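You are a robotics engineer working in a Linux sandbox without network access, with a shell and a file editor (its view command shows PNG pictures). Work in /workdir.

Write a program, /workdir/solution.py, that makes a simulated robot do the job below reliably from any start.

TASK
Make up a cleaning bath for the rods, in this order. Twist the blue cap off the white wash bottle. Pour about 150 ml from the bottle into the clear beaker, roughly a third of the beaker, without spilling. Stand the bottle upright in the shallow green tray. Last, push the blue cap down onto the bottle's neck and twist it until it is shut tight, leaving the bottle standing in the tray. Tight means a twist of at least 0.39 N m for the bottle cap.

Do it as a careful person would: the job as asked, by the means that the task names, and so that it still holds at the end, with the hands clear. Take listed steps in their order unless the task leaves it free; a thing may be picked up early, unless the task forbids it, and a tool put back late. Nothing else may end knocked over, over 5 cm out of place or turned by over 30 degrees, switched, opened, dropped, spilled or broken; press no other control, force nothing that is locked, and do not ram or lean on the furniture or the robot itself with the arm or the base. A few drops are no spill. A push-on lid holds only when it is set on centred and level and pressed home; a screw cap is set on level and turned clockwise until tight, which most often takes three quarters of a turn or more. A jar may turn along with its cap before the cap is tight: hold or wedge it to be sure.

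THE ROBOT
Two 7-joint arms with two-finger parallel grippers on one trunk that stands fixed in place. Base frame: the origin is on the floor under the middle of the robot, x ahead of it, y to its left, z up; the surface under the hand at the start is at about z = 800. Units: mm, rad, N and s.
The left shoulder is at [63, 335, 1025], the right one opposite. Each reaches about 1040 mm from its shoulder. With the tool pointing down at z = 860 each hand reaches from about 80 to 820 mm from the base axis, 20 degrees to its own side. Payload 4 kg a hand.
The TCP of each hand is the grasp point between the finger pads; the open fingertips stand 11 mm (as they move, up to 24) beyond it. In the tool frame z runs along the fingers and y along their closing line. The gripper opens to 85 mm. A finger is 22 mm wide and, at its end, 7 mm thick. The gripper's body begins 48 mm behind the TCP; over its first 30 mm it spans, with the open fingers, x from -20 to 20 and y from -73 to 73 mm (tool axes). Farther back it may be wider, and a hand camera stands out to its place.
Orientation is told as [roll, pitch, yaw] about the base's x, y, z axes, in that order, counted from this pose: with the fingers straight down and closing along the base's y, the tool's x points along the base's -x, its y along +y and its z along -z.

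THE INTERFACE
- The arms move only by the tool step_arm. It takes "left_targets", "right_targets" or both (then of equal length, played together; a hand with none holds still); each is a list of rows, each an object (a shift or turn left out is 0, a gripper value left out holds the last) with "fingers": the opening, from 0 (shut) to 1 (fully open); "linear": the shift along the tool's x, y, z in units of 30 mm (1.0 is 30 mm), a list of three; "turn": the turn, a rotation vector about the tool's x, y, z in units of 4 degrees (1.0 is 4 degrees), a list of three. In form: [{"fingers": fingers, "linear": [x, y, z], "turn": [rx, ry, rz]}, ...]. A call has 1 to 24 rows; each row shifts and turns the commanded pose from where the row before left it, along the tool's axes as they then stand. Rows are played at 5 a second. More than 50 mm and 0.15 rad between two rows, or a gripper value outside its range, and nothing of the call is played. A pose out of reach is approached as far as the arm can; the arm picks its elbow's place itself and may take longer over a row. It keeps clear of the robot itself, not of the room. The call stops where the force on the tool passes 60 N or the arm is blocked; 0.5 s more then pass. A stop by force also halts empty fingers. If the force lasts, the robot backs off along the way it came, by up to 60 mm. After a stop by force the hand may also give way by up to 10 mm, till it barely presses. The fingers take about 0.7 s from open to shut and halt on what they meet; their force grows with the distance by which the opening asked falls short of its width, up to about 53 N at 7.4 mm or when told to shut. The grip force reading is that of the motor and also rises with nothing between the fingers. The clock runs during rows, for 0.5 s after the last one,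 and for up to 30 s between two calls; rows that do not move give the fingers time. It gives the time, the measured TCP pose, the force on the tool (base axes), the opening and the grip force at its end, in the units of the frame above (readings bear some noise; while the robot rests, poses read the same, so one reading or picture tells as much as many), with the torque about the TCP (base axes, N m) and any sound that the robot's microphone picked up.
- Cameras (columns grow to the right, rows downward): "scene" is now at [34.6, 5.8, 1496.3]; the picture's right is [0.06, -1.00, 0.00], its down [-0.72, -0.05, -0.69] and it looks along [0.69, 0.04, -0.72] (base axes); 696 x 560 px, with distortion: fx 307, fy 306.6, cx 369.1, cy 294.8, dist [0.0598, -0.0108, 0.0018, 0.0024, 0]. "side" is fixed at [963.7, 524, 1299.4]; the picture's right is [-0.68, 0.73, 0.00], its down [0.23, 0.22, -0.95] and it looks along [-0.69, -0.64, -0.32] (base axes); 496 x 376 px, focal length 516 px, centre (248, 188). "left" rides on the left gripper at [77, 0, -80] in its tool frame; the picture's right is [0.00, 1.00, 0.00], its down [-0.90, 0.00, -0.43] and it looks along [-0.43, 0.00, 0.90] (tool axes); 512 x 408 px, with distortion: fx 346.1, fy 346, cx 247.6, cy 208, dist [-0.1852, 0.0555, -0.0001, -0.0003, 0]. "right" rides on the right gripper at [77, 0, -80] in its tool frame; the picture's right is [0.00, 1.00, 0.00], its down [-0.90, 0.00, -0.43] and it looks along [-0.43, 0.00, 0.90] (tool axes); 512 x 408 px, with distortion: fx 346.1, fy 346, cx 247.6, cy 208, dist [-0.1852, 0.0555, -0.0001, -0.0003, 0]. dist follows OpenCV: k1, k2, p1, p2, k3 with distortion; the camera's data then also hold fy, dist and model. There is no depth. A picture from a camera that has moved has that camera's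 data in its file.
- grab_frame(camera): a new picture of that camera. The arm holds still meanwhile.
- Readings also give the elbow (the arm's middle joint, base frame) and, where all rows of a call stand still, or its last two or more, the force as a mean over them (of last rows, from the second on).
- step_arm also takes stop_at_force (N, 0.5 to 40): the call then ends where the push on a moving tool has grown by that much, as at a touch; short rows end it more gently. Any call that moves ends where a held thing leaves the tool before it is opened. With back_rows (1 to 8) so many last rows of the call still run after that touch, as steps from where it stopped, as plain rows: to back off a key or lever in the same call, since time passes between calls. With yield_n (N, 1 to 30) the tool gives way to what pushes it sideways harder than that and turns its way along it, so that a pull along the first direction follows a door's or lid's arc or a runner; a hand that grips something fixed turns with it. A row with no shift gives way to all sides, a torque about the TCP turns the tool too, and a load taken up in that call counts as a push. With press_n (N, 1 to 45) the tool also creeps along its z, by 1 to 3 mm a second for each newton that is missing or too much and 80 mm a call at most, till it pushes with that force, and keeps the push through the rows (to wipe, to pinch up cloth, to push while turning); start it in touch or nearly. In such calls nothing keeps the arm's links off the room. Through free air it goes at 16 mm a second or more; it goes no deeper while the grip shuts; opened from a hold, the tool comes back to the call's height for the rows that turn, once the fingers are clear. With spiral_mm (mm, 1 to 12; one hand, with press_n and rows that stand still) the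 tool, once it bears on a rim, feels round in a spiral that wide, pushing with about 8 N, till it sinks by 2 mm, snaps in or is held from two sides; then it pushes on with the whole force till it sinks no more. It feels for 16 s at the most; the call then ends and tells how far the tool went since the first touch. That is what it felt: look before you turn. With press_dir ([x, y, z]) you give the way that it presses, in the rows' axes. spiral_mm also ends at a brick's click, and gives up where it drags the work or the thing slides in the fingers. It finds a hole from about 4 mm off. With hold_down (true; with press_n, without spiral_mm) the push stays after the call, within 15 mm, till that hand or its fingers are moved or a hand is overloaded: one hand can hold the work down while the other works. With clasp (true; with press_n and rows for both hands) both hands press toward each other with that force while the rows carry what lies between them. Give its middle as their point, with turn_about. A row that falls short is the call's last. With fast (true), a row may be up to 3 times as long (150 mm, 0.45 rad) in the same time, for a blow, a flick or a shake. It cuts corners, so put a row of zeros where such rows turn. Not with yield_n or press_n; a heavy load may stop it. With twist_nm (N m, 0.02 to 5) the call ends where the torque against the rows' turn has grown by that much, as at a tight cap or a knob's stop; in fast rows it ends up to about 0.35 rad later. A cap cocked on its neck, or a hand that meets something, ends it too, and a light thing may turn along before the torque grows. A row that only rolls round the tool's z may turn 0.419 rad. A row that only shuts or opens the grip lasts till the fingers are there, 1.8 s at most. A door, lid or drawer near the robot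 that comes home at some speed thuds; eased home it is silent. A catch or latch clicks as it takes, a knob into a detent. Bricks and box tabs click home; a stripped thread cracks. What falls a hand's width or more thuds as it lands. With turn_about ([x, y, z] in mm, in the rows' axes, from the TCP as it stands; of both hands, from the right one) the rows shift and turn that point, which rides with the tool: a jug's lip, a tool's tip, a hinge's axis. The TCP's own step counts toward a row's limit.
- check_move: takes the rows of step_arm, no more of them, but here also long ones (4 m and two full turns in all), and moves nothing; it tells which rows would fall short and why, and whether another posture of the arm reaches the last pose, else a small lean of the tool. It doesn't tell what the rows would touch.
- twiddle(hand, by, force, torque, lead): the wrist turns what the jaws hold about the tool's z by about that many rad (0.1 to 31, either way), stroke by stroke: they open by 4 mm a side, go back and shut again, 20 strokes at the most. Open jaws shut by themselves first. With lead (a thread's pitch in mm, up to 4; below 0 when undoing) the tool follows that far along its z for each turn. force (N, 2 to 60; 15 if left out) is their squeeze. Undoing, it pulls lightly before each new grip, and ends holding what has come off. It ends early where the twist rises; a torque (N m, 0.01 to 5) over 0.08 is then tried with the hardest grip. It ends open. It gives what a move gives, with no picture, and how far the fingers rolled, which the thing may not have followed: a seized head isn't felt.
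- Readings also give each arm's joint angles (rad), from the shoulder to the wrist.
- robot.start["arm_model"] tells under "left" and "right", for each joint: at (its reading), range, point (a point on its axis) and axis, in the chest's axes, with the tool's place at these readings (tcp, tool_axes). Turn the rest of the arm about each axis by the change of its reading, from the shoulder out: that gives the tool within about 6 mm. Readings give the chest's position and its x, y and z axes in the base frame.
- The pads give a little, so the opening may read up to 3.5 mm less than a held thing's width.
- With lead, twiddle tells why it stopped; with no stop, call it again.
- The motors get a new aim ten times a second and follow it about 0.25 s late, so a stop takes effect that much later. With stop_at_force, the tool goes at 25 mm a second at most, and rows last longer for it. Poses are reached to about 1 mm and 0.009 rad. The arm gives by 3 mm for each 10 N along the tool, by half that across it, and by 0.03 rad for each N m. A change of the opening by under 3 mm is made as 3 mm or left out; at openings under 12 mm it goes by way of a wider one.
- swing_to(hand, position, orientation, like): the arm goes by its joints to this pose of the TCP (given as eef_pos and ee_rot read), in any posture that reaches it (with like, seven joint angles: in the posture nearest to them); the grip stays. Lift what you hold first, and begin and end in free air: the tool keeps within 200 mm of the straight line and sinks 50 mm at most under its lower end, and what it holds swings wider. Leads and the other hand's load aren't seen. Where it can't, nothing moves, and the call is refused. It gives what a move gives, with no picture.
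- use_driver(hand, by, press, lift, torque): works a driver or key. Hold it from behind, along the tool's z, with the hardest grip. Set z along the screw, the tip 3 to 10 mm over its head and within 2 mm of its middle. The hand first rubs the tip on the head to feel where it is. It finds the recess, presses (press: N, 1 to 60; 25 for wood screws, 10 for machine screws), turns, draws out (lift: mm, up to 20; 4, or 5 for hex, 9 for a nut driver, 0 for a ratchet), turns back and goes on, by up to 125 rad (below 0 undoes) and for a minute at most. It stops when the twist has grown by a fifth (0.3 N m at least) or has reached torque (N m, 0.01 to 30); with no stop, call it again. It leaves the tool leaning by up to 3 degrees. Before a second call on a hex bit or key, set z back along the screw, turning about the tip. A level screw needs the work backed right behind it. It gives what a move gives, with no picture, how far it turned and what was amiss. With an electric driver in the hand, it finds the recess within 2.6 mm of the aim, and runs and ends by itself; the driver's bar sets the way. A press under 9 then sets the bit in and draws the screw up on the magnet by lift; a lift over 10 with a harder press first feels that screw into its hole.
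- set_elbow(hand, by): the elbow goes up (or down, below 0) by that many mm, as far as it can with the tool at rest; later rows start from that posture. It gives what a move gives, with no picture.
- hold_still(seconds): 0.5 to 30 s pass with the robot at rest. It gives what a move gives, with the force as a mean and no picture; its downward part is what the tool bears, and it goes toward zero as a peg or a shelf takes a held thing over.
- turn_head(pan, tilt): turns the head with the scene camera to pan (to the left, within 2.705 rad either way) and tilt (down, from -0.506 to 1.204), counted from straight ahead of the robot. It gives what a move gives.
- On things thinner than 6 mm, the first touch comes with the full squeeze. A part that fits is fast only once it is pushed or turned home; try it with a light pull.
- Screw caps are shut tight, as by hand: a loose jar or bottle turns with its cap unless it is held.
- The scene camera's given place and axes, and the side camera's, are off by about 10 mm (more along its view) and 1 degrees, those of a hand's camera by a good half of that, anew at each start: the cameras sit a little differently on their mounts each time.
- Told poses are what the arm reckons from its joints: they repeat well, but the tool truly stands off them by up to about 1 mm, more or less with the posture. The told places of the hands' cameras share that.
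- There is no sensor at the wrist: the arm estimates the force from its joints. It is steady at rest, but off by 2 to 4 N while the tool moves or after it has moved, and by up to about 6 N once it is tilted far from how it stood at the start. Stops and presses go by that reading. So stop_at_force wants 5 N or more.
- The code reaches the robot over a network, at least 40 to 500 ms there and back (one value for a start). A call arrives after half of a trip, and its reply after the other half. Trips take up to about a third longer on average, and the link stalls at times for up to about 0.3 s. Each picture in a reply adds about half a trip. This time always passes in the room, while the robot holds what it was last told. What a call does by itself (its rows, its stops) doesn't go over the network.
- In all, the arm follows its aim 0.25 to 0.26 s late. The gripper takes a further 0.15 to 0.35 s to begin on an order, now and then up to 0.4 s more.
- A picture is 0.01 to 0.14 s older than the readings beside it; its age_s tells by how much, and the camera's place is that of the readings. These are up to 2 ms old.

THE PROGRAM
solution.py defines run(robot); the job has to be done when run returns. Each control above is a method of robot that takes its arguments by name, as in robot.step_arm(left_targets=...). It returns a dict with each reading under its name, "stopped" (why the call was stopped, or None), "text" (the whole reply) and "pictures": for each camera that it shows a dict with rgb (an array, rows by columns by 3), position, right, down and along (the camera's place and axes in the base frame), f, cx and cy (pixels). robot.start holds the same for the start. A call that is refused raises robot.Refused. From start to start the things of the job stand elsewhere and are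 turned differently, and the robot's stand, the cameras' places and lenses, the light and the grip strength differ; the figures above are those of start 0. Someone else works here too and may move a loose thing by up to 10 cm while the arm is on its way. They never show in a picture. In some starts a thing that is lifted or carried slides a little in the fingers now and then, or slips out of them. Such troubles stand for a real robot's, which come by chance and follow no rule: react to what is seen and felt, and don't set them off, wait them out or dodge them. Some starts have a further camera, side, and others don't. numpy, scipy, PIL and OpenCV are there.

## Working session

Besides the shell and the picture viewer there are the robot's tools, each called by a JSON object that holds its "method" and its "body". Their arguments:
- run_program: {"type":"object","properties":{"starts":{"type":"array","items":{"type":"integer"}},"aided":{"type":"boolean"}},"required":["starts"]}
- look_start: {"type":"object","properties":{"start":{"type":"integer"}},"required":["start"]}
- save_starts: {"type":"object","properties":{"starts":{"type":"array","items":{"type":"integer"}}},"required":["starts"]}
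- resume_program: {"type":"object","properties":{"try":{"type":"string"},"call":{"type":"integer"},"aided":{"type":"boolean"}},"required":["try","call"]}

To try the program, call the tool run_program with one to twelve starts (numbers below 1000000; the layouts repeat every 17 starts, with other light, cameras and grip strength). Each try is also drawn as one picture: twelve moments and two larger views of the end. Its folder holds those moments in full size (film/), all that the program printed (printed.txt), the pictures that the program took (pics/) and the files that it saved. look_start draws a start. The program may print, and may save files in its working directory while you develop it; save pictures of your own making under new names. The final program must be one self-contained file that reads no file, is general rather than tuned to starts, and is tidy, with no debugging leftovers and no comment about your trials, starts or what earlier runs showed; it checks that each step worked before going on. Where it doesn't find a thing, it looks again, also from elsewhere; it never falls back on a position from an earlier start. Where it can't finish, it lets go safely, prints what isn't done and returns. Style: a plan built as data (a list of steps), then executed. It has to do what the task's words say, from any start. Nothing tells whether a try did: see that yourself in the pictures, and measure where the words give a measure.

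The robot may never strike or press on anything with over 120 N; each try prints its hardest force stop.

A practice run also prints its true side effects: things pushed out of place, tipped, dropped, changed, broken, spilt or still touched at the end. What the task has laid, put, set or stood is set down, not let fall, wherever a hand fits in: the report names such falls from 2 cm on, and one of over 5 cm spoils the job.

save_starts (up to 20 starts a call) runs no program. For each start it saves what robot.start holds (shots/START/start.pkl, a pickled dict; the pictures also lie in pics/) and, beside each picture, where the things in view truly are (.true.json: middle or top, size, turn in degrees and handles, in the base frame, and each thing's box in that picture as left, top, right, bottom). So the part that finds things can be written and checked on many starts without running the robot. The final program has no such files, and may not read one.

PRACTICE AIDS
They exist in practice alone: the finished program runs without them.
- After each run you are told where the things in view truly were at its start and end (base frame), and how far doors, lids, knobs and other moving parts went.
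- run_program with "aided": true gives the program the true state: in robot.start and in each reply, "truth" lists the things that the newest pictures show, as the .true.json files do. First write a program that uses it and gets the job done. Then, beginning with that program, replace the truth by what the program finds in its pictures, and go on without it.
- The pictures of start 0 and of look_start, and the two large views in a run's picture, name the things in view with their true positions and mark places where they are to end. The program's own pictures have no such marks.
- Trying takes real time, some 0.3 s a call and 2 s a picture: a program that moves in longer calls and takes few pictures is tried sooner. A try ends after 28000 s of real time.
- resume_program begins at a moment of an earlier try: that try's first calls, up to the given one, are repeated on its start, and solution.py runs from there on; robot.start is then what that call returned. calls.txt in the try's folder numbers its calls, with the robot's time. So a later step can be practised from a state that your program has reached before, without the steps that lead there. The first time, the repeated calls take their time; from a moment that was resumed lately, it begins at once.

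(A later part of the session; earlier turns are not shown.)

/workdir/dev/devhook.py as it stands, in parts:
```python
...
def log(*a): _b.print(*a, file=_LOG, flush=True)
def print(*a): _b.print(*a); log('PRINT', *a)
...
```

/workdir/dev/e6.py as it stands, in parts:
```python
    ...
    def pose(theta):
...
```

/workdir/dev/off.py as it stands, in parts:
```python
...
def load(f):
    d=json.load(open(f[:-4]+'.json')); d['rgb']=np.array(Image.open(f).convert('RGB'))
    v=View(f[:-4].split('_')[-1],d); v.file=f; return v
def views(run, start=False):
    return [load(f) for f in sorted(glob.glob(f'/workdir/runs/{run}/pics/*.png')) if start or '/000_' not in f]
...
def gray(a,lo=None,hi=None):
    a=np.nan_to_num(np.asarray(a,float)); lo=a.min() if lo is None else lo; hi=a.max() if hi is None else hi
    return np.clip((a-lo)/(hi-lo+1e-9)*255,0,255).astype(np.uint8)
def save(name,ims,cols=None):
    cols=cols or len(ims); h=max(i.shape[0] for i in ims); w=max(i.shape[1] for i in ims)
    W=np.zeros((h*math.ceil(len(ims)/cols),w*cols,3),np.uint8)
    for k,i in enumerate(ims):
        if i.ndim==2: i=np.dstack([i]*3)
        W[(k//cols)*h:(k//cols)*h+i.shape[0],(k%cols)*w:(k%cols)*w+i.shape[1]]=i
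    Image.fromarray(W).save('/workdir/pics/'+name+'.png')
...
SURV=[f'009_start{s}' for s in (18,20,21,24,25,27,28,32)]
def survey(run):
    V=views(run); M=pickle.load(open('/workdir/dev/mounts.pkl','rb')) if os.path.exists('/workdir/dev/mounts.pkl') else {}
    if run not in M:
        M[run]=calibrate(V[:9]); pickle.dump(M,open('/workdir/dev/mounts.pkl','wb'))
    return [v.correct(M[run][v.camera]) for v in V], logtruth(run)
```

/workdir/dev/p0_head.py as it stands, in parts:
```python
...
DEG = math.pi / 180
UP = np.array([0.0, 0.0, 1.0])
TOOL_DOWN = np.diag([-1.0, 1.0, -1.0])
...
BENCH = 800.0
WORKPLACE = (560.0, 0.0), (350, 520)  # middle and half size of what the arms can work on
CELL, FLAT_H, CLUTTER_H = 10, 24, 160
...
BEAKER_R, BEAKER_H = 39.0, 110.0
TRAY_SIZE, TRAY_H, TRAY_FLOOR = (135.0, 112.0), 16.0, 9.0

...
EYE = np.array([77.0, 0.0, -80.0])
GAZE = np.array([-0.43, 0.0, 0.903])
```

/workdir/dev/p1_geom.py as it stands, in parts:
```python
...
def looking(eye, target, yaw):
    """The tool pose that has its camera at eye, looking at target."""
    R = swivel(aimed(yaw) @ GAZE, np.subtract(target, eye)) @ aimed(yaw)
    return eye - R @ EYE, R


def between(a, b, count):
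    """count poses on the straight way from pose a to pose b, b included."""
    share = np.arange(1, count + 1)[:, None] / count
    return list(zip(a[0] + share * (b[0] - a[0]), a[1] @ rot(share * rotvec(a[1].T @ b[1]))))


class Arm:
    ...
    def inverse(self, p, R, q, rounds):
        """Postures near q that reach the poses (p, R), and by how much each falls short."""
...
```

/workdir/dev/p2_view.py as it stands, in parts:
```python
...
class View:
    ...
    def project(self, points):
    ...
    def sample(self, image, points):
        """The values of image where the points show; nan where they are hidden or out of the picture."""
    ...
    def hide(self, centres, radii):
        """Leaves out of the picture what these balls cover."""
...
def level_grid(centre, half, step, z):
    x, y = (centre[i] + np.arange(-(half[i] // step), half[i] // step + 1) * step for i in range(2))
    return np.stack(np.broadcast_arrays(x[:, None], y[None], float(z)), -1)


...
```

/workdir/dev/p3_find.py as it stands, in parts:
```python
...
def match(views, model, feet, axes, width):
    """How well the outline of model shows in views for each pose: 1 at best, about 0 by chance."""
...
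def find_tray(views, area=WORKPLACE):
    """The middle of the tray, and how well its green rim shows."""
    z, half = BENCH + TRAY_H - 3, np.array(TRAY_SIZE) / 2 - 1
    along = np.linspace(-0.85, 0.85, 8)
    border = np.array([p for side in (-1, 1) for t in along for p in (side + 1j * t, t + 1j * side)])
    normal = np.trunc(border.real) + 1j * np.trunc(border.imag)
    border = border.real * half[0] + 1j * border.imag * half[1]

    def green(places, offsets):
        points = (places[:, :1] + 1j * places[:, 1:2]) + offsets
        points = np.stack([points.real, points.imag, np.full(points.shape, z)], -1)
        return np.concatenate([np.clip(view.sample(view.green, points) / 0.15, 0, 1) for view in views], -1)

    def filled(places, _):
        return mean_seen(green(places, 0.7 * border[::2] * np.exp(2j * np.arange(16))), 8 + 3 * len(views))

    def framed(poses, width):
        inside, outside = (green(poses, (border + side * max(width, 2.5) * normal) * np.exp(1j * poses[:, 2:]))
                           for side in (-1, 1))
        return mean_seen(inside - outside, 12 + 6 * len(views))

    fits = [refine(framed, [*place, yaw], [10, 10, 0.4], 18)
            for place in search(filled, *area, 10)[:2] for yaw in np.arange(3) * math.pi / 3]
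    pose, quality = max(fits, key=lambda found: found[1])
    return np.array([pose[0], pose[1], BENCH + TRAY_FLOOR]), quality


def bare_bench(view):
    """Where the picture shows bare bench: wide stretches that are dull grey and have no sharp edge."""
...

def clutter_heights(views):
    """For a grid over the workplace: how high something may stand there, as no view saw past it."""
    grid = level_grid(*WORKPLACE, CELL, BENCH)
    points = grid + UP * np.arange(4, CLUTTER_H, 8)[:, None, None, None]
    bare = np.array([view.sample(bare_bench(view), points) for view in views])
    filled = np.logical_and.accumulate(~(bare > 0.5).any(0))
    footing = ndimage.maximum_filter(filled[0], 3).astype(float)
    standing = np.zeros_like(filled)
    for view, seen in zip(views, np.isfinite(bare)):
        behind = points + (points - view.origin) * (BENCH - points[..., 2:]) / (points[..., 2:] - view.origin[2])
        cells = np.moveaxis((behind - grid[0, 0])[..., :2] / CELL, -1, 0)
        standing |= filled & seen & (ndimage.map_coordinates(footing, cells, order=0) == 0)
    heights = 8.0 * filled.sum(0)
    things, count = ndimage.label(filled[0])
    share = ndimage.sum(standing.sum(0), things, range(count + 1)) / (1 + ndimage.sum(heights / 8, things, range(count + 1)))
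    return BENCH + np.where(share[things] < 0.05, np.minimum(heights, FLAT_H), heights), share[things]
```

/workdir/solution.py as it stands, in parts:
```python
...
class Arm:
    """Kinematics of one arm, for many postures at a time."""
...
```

View /workdir/pics/m.png

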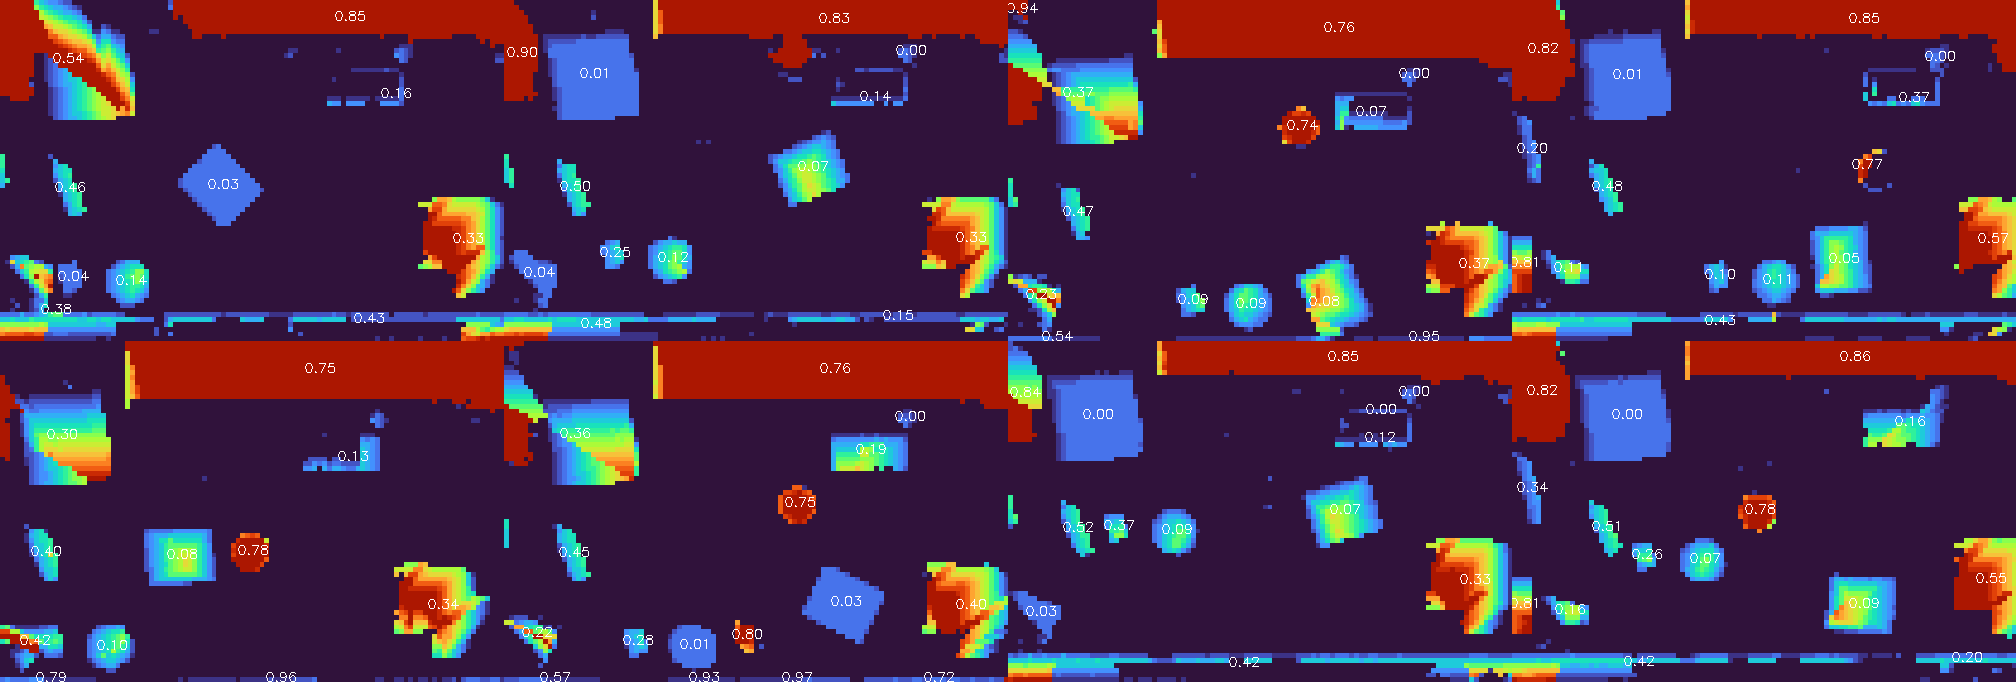

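```bash
cd /workdir/dev; python3 - <<'EOF'
s=open('p3_find.py').read()
a=s.index('def clutter_heights(')
s=s[:a]+'''def clutter_heights(views):
    """For a grid over the workplace: how high something may stand there, as no view saw past it.

    A thing that hides no bench beyond its own footprint from any view is flat."""
    grid, low = level_grid(*WORKPLACE, CELL, BENCH), BENCH + FLAT_H / 2
    points = grid + UP * np.arange(4, CLUTTER_H, 8)[:, None, None, None]
    bare = np.array([view.sample(bare_bench(view), points) for view in views])
    filled = np.logical_and.accumulate(~(bare > 0.5).any(0))
    covered = filled[0] | ((bare[:, 1] > 0.5).sum(0) < 0.3 * np.isfinite(bare[:, 1]).sum(0))
    footprint, standing = ndimage.maximum_filter(covered, 3).astype(float), np.zeros_like(filled)
    for view, seen in zip(views, np.isfinite(bare)):
        behind = points + (points - view.origin) * (low - points[..., 2:]) / (points[..., 2:] - view.origin[2])
        cells = np.moveaxis((behind - grid[0, 0])[..., :2] / CELL, -1, 0)
        standing |= filled & seen & (ndimage.map_coordinates(footprint, cells, order=0) == 0)
    tall = ndimage.uniform_filter(standing.sum(0) - 0.06 * filled.sum(0), 7) > 0
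    return BENCH + np.maximum(FLAT_H * covered, 8 * filled.sum(0) * tall)


'''
s=s.replace("z, half = BENCH + TRAY_H - 3, np.array(TRAY_SIZE) / 2 - 1","z, half = BENCH + TRAY_H - 3, np.array(TRAY_SIZE) / 2")
open('p3_find.py','w').write(s)
EOF
sed -i 's/(135.0, 112.0)/(138.0, 115.0)/' p0_head.py
cat > t10.py <<'EOF'
exec(open('/workdir/dev/off.py').read())
ims=[]
F=np.array([[0,s*y,z] for s in(-1,1) for y,z in ((47,10),(47,0),(48,-12),(50,-24),(54,-36),(62,-48))],float)
for run in SURV:
    V,T=survey(run); b=np.r_[T['bottle'][:2],800]
    for v in V:
        if v.camera!='scene':
            loc=(F-EYE)@np.array([[0,1,0],[-.903,0,-.43],GAZE]).T
            v.hide(v.told[0]+loc@v.told[1],[14]*12)
        v.hide(b+UP*np.array([15,40,65,90,115,140,175])[:,None],[42]*6+[26])
    t=time.time(); p,q=find_tray(V); print(run,(p-T['tray']).round(1),round(q,2),round(time.time()-t,1),end=' ')
    t=time.time(); p,q=find_tray(V[-1:]); print((p-T['tray']).round(1),round(q,2),round(time.time()-t,1),end=' ')
    t=time.time(); H=clutter_heights(V); print(round(time.time()-t,1))
    im=cv2.applyColorMap(gray(H,800,970),cv2.COLORMAP_TURBO)[::-1,::-1,::-1]
    ims.append(cv2.resize(im,None,fx=4,fy=4,interpolation=cv2.INTER_NEAREST))
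save('m',ims,4)
EOF
python3 t10.py 2>&1 | grep -v Warn
```

```text
009_start18 [-0.5 -0.4  1. ] 0.52 1.6 [-1.9  0.1  1. ] 0.44 0.3 0.3
009_start20 [-1.1  2.   1. ] 0.55 1.6 [-6.8  0.2  1. ] 0.41 0.3 0.3
009_start21 [ 0.2 -2.2  1. ] 0.6 1.6 [-2.2  2.5  1. ] 0.47 0.3 0.3
009_start24 [-0.4 -2.2  1. ] 0.67 1.6 [-5.8  2.4  1. ] 0.39 0.2 0.3
009_start25 [-0.8 -0.9  1. ] 0.7 1.6 [-7.1 -1.   1. ] 0.46 0.3 0.3
009_start27 [ 1.3 -1.4  1. ] 0.69 1.6 [-5.1  1.7  1. ] 0.61 0.3 0.3
009_start28 [ 0.6 -0.6  1. ] 0.61 1.6 [-5.7 -1.1  1. ] 0.43 0.3 0.3
009_start32 [ 1.3 -0.5  1. ] 0.64 1.5 [-4.5 -0.1  1. ] 0.44 0.3 0.4
```

View /workdir/pics/m.png

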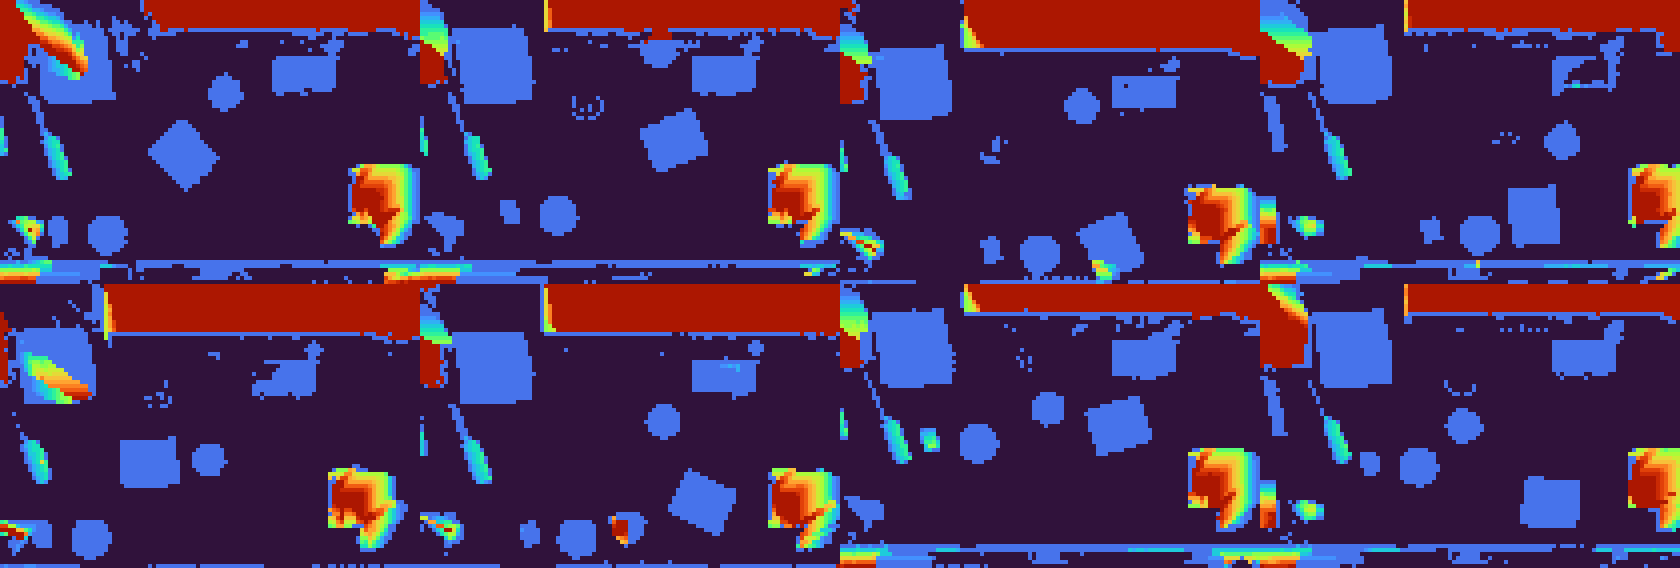

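```bash
cd /workdir/dev; sed -i 's/max(width, 2.5) \* normal/max(width, 4) * normal/' p3_find.py; cat e6.py | head -60; cat > t11.py <<'EOF'
exec(open('/workdir/dev/off.py').read())
V=[v for v in views('007_start85') if v.camera=='right']
c=np.array([425,145,855.])
ims=[]
for v in V[1:]:
    px=v.project(c); r=85*v.K[0,0]/np.linalg.norm(c-v.origin); S=170
    A=np.array([[-S/r,0,130+px[0]*S/r],[0,-S/r,S+px[1]*S/r]])
    ims.append(cv2.warpAffine(v.rgb,A,(260,2*S),flags=cv2.INTER_CUBIC))
print(V[2].origin,V[2].axes[2])
save('m',ims,7)
EOF
python3 t11.py
```

```text
def run(robot):
    g = Rig(robot); S = robot.start
    p0,R0=g.pose('left'); 
    mouth=np.array([561.,-59,988]); m=R0.T@(mouth-p0); a0=R0.T@UP
    K=np.array([425.,145,910])
    prof=np.array([(0,16),(16,19),(20,18),(52,37),(188,37)],float)
    s=np.linspace(0,188,95); r=np.interp(s,*prof.T)
    def pose(theta):
        c2=1-a0[2]**2
        phi=math.acos((math.cos(theta)-a0[2]**2)/c2)
        R=R0@rot([0,0,phi]); a=R@a0
        h=unit([a[0],a[1],0]); d=unit(-UP+a[2]*a)
        back=s*math.sin(theta)-(r-16)*math.cos(theta); down=s*math.cos(theta)+(r-16)*math.sin(theta)
        k=10
        lift=max(12,down[back<39-k+8].max()+10)
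        lip=K-k*h+UP*lift
        return lip-16*d-R@m,R
    pr,Rr=g.pose('right')
    g.go('right',[(pr+UP*50,Rr),(np.array([400,-200,1100.]),TOOL_DOWN)])
    yaw=math.radians(75); u=np.array([math.cos(yaw),math.sin(yaw),0])
    RV=aimed(yaw,math.radians(42))
    cam=K-UP*60-230*u+UP*125
    g.go('right',[(np.array([380,-120,1100.]),RV)],turn=0.1)
    r_=g.go('left',[(p0+UP*35,R0),(np.array([560,145,930.]),R0)],15); assert not r_['stopped']
    g.go('right',[(cam-RV@np.array([77,0,-80.]),RV)])
    g.snap('right'); g.snap('scene')
    g.go('left',[(np.array([560,145,940.]),R0@rot([0,0,0.5])),pose(math.radians(45)),pose(math.radians(50))],15,0.08)
    for th in [55,60,63,66,68,70,72,74,76,78,80,82,84]:
        g.go('left',[pose(math.radians(th))],10,0.03)
        r_=g.call('hold_still',seconds=1.5)
        q=g.snap('right')
        say(th,r_['time_s'],r_['left_mean force'],r_['left_torque'],[{k:v for k,v in t.items() if k not in('size','name','yaw','foot_top_z')} for t in q['truth'] if t['name'] in('cleaning beaker','tool wash bottle')])
    g.snap('scene'); g.snap('side'); g.snap('left')
    g.go('left',[pose(math.radians(t)) for t in (75,65,55,45)]+[(np.array([560,145,940.]),R0@rot([0,0,0.5])),(np.array([560,145,930.]),R0)],20,0.1)
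    g.snap('right'); g.snap('scene')
[366.3 -77.6 975.9] [ 0.24  0.93 -0.29]
```

View /workdir/pics/m.png

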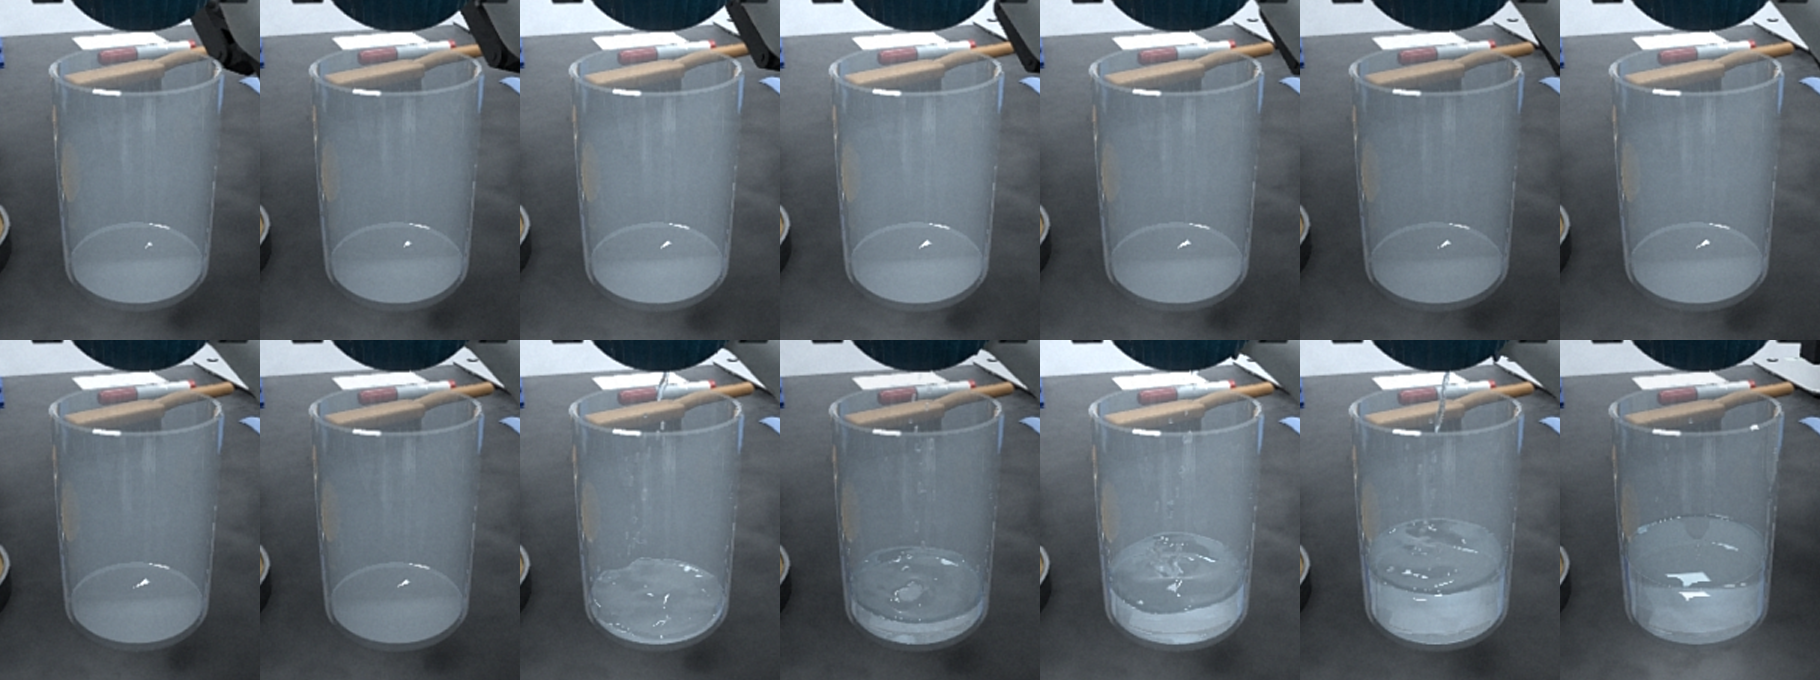

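```bash
cd /workdir/dev; cat > t12.py <<'EOF'
exec(open('/workdir/dev/off.py').read())
S=[((340, 180, 1230), (640, 60), 20), ((400, 160, 1230), (400, 10), 85), ((560, 260, 1220), (680, 230), 110), ((520, 330, 1200), (400, 300), 170)]
for eye,t,yaw in S:
    p,R=looking(np.array(eye,float),np.array([*t,800.]),yaw*DEG)
    print(p,np.degrees(Rotation.from_matrix(R).as_euler('ZYZ'))-[0,90,0], np.degrees(Rotation.from_matrix(R@TOOL_DOWN).as_euler('ZYX')))
EOF
python3 t12.py; cat ../runs/007_start85/calls.txt | head -30; ls ../runs/007_start85; grep -h "left:" ../runs/00[678]_start85/log.txt | sed 's/F\[.*o/ o/' | awk 'NR<12 || NR%6==0' | cut -c1-170
```

```text
[ 427.48  167.43 1162.79] [-65.62  68.41 -75.35] [ 10.71  -5.34 -20.95]
[ 403.3   158.32 1119.03] [ -93.3    45.36 -177.47] [83.15 44.59 -2.49]
[ 579.4   286.22 1113.86] [ -52.36   53.49 -155.95] [ 98.6   32.91 -16.79]
[ 456.47  327.97 1108.96] [-41.53  78.5  145.48] [173.54   9.46   6.58]
1 13.0 s swing_to
2 14.6 s step_arm
3 16.5 s step_arm
4 18.8 s step_arm
5 22.0 s step_arm
6 23.8 s step_arm
7 26.0 s step_arm
8 26.4 s grab_frame
9 27.8 s step_arm
10 30.5 s step_arm
11 32.4 s step_arm
12 32.8 s grab_frame
13 34.4 s step_arm
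14 34.8 s grab_frame
15 36.5 s step_arm
16 37.0 s grab_frame
17 37.6 s grab_frame
18 85.5 s twiddle
19 86.0 s grab_frame
20 86.7 s grab_frame
21 88.6 s step_arm
22 91.2 s step_arm
23 96.0 s step_arm
24 100.3 s step_arm
25 102.5 s step_arm
26 102.9 s grab_frame
27 103.6 s grab_frame
28 107.8 s step_arm
29 109.5 s step_arm
30 112.0 s hold_still
calls.txt
film
film.png
log.txt
pics
printed.txt
solution.py
    left: [662.9, 113.3, 984.6] [0.009, -1.049, -1.581]  o85.1 g0.0 q[-0.52, 1.173, -1.143, 1.147, -0.052, 1.056, -1.639]
    left: [662.8, 93.2, 894.7] [0.0, -1.052, -1.573]  o85.1 g0.0 q[-0.49, 1.307, -1.105, 1.199, -0.016, 0.925, -1.555]
    left: [663.0, 2.7, 894.9] [0.0, -1.047, -1.571]  o85.1 g0.0 q[-0.333, 1.3, -1.091, 1.19, -0.026, 0.799, -1.625]
    left: [663.0, 2.6, 895.0] [-0.002, -1.051, -1.573]  o71.0 g69.0 q[-0.333, 1.302, -1.093, 1.19, -0.026, 0.801, -1.623]
    left: [560.0, -60.4, 905.2] [-0.004, -1.051, -1.571]  o71.0 g68.8 q[-0.33, 1.204, -1.124, 1.581, -0.063, 0.45, -1.681]
    left: [560.5, -60.5, 895.3] [-0.002, -1.051, -1.573]  o71.0 g68.5 q[-0.328, 1.222, -1.117, 1.581, -0.061, 0.438, -1.667]
    left: [560.2, -59.7, 895.2] [-0.002, -1.051, -1.571]  o85.1 g0.1 q[-0.33, 1.222, -1.117, 1.583, -0.061, 0.44, -1.665]
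    left: [560.3, -60.6, 895.1] [-0.007, -1.042, -1.557]  o85.1 g0.2 q[-0.323, 1.21, -1.108, 1.587, -0.066, 0.431, -1.677]
    left: [560.4, -60.5, 895.3] [-0.007, -1.042, -1.559]  o71.3 g68.7 q[-0.323, 1.21, -1.11, 1.587, -0.066, 0.431, -1.677]
    left: [560.6, 145.7, 930.8] [-0.007, -1.042, -1.557]  o71.3 g68.0 q[-0.757, 1.161, -1.171, 1.606, -0.051, 0.803, -1.541]
    left: [512.6, 118.7, 929.7] [0.969, -0.475, -2.831]  o71.3 g68.7 q[-0.824, 1.29, -1.405, 1.796, 0.342, 0.668, -0.897]
    left: [515.5, 115.0, 930.6] [0.995, -0.384, -2.899]  o71.3 g68.3 q[-0.813, 1.306, -1.424, 1.784, 0.379, 0.679, -0.824]
    left: [518.5, 105.7, 934.0] [1.035, -0.181, -3.028]  o71.3 g68.6 q[-0.794, 1.333, -1.466, 1.777, 0.457, 0.684, -0.668]
    left: [518.1, 100.5, 935.8] [1.04, -0.069, -3.093]  o71.3 g68.3 q[-0.785, 1.344, -1.487, 1.78, 0.499, 0.682, -0.586]
    left: [516.5, 94.8, 938.6] [1.044, 0.05, 3.116]  o71.3 g68.4 q[-0.777, 1.374, -1.527, 1.782, 0.569, 0.698, -0.515]
    left: [513.9, 89.8, 942.7] [1.033, 0.168, 3.047]  o71.3 g67.9 q[-0.768, 1.379, -1.552, 1.791, 0.611, 0.702, -0.429]
    left: [422.9, -114.1, 905.0] [0.005, -1.054, -1.581]  o85.1 g0.0 q[-0.246, 1.136, -1.169, 1.983, -0.15, 0.003, -1.7]
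```

```bash
cd /workdir/dev; cat > t13.py <<'EOF'
exec(open('/workdir/dev/off.py').read())
S=pickle.load(open('/workdir/shots/0/start.pkl','rb'))
for hand in ('left','right'):
    A=Arm(S['arm_model'][hand],np.array(S['chest position']))
    rows=[]
    for r in ('006','007','008'):
        for l in open(f'/workdir/runs/{r}_start85/log.txt'):
            m=re.match(r'\s+'+hand+r': (\[.*?\]) (\[.*?\]).* q(\[.*\])',l)
            if m: rows.append([np.array(json.loads(x)) for x in m.groups()])
    q=rows[1][2][None]; pose=lambda r:(r[0],Rotation.from_euler('xyz',r[1]).as_matrix()@TOOL_DOWN)
    for i in range(2,len(rows)):
        for p,R in between(pose(rows[i-1]),pose(rows[i]),8): q,e=A.inverse(p[None],R[None],q,3)
        if i%4==0: print(hand,rows[i][0],q[0],(q[0]-rows[i][2]),e)
EOF
python3 t13.py
```

```text
left [560.  -60.4 905.2] [-0.33  1.2  -1.12  1.58 -0.06  0.45 -1.68] [ 0.  0. -0. -0. -0.  0.  0.] [0.]
left [560.4 -60.5 895.3] [-0.32  1.21 -1.11  1.59 -0.06  0.43 -1.68] [-0.    0.   -0.   -0.    0.01  0.   -0.  ] [0.]
left [515.4 115.  930.4] [-0.81  1.31 -1.43  1.78  0.39  0.68 -0.84] [ 0.    0.   -0.01 -0.    0.01  0.   -0.01] [0.]
left [517.9 108.5 934.5] [-0.8   1.33 -1.47  1.78  0.45  0.69 -0.73] [-0.    0.01 -0.01  0.    0.02  0.01 -0.02] [0.]
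left [519.  104.1 933.3] [-0.79  1.35 -1.48  1.77  0.49  0.7  -0.66] [ 0.    0.01 -0.01 -0.    0.02  0.01 -0.02] [0.]
left [518.1 100.2 935.7] [-0.78  1.36 -1.5   1.78  0.53  0.69 -0.61] [ 0.    0.01 -0.01 -0.    0.03  0.01 -0.02] [0.]
left [517.4  97.2 936.4] [-0.78  1.36 -1.52  1.78  0.56  0.69 -0.55] [ 0.    0.01 -0.02 -0.    0.03  0.01 -0.02] [0.]
left [515.9  93.5 940.3] [-0.78  1.38 -1.54  1.79  0.59  0.7  -0.5 ] [-0.    0.   -0.   -0.    0.01  0.   -0.01] [0.]
left [513.9  89.9 942.6] [-0.77  1.38 -1.56  1.79  0.62  0.71 -0.44] [-0.    0.   -0.01 -0.    0.01  0.   -0.01] [0.]
left [ 422.9 -114.   905. ] [-0.25  1.13 -1.17  1.98 -0.13  0.01 -1.72] [-0.   -0.    0.   -0.    0.02  0.01 -0.02] [0.]
right [ 400.  -201.1 1100.5] [-0.33  0.2  -0.85  1.53  0.15  1.48  2.62] [-0.03  0.01 -0.04 -0.    0.01  0.   -0.01] [0.]
right [394.   29.6 979. ] [-0.44  0.64 -1.3   2.17  0.87  0.11  3.05] [-0.   -0.47  0.45  0.   -0.71 -0.61  0.59] [0.]
right [394.1  29.6 979. ] [-0.44  0.64 -1.3   2.17  0.87  0.11  3.05] [-0.   -0.47  0.45 -0.   -0.71 -0.61  0.59] [0.01]
right [394.   29.7 979. ] [-0.44  0.64 -1.3   2.17  0.87  0.11  3.05] [-0.   -0.47  0.45 -0.   -0.71 -0.61  0.59] [0.]
right [ 399.3 -199.6 1129.9] [-0.55  0.32 -1.28  1.44  0.31  1.61  2.44] [ 0.04 -0.22  0.36 -0.   -0.23 -0.11  0.27] [0.]
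right [ 422.4 -114.6 1007.1] [-0.11  0.47 -0.96  1.6   0.4   1.29  1.62] [ 0.11 -0.12  0.26  0.   -0.16 -0.08  0.16] [0.]
right [ 422.8 -114.4 1005.1] [ 0.35  0.32 -0.25  1.62  0.09  1.21 -1.22] [ 0.1  -0.01  0.13  0.   -0.05 -0.    0.05] [0.]
right [ 422.7 -114.4 1004.5] [ 0.11  0.37 -0.59  1.61  0.22  1.23  0.33] [ 0.05 -0.01  0.07  0.   -0.03 -0.01  0.03] [0.]
right [ 422.4 -114.7 1004.5] [ 0.1   0.37 -0.61  1.62  0.23  1.22  0.38] [ 0.05 -0.01  0.07  0.   -0.03 -0.01  0.03] [0.]
right [ 422.  -114.5 1004.7] [ 0.1   0.37 -0.62  1.62  0.24  1.22  0.44] [ 0.04 -0.01  0.07  0.   -0.03 -0.01  0.03] [0.]
```

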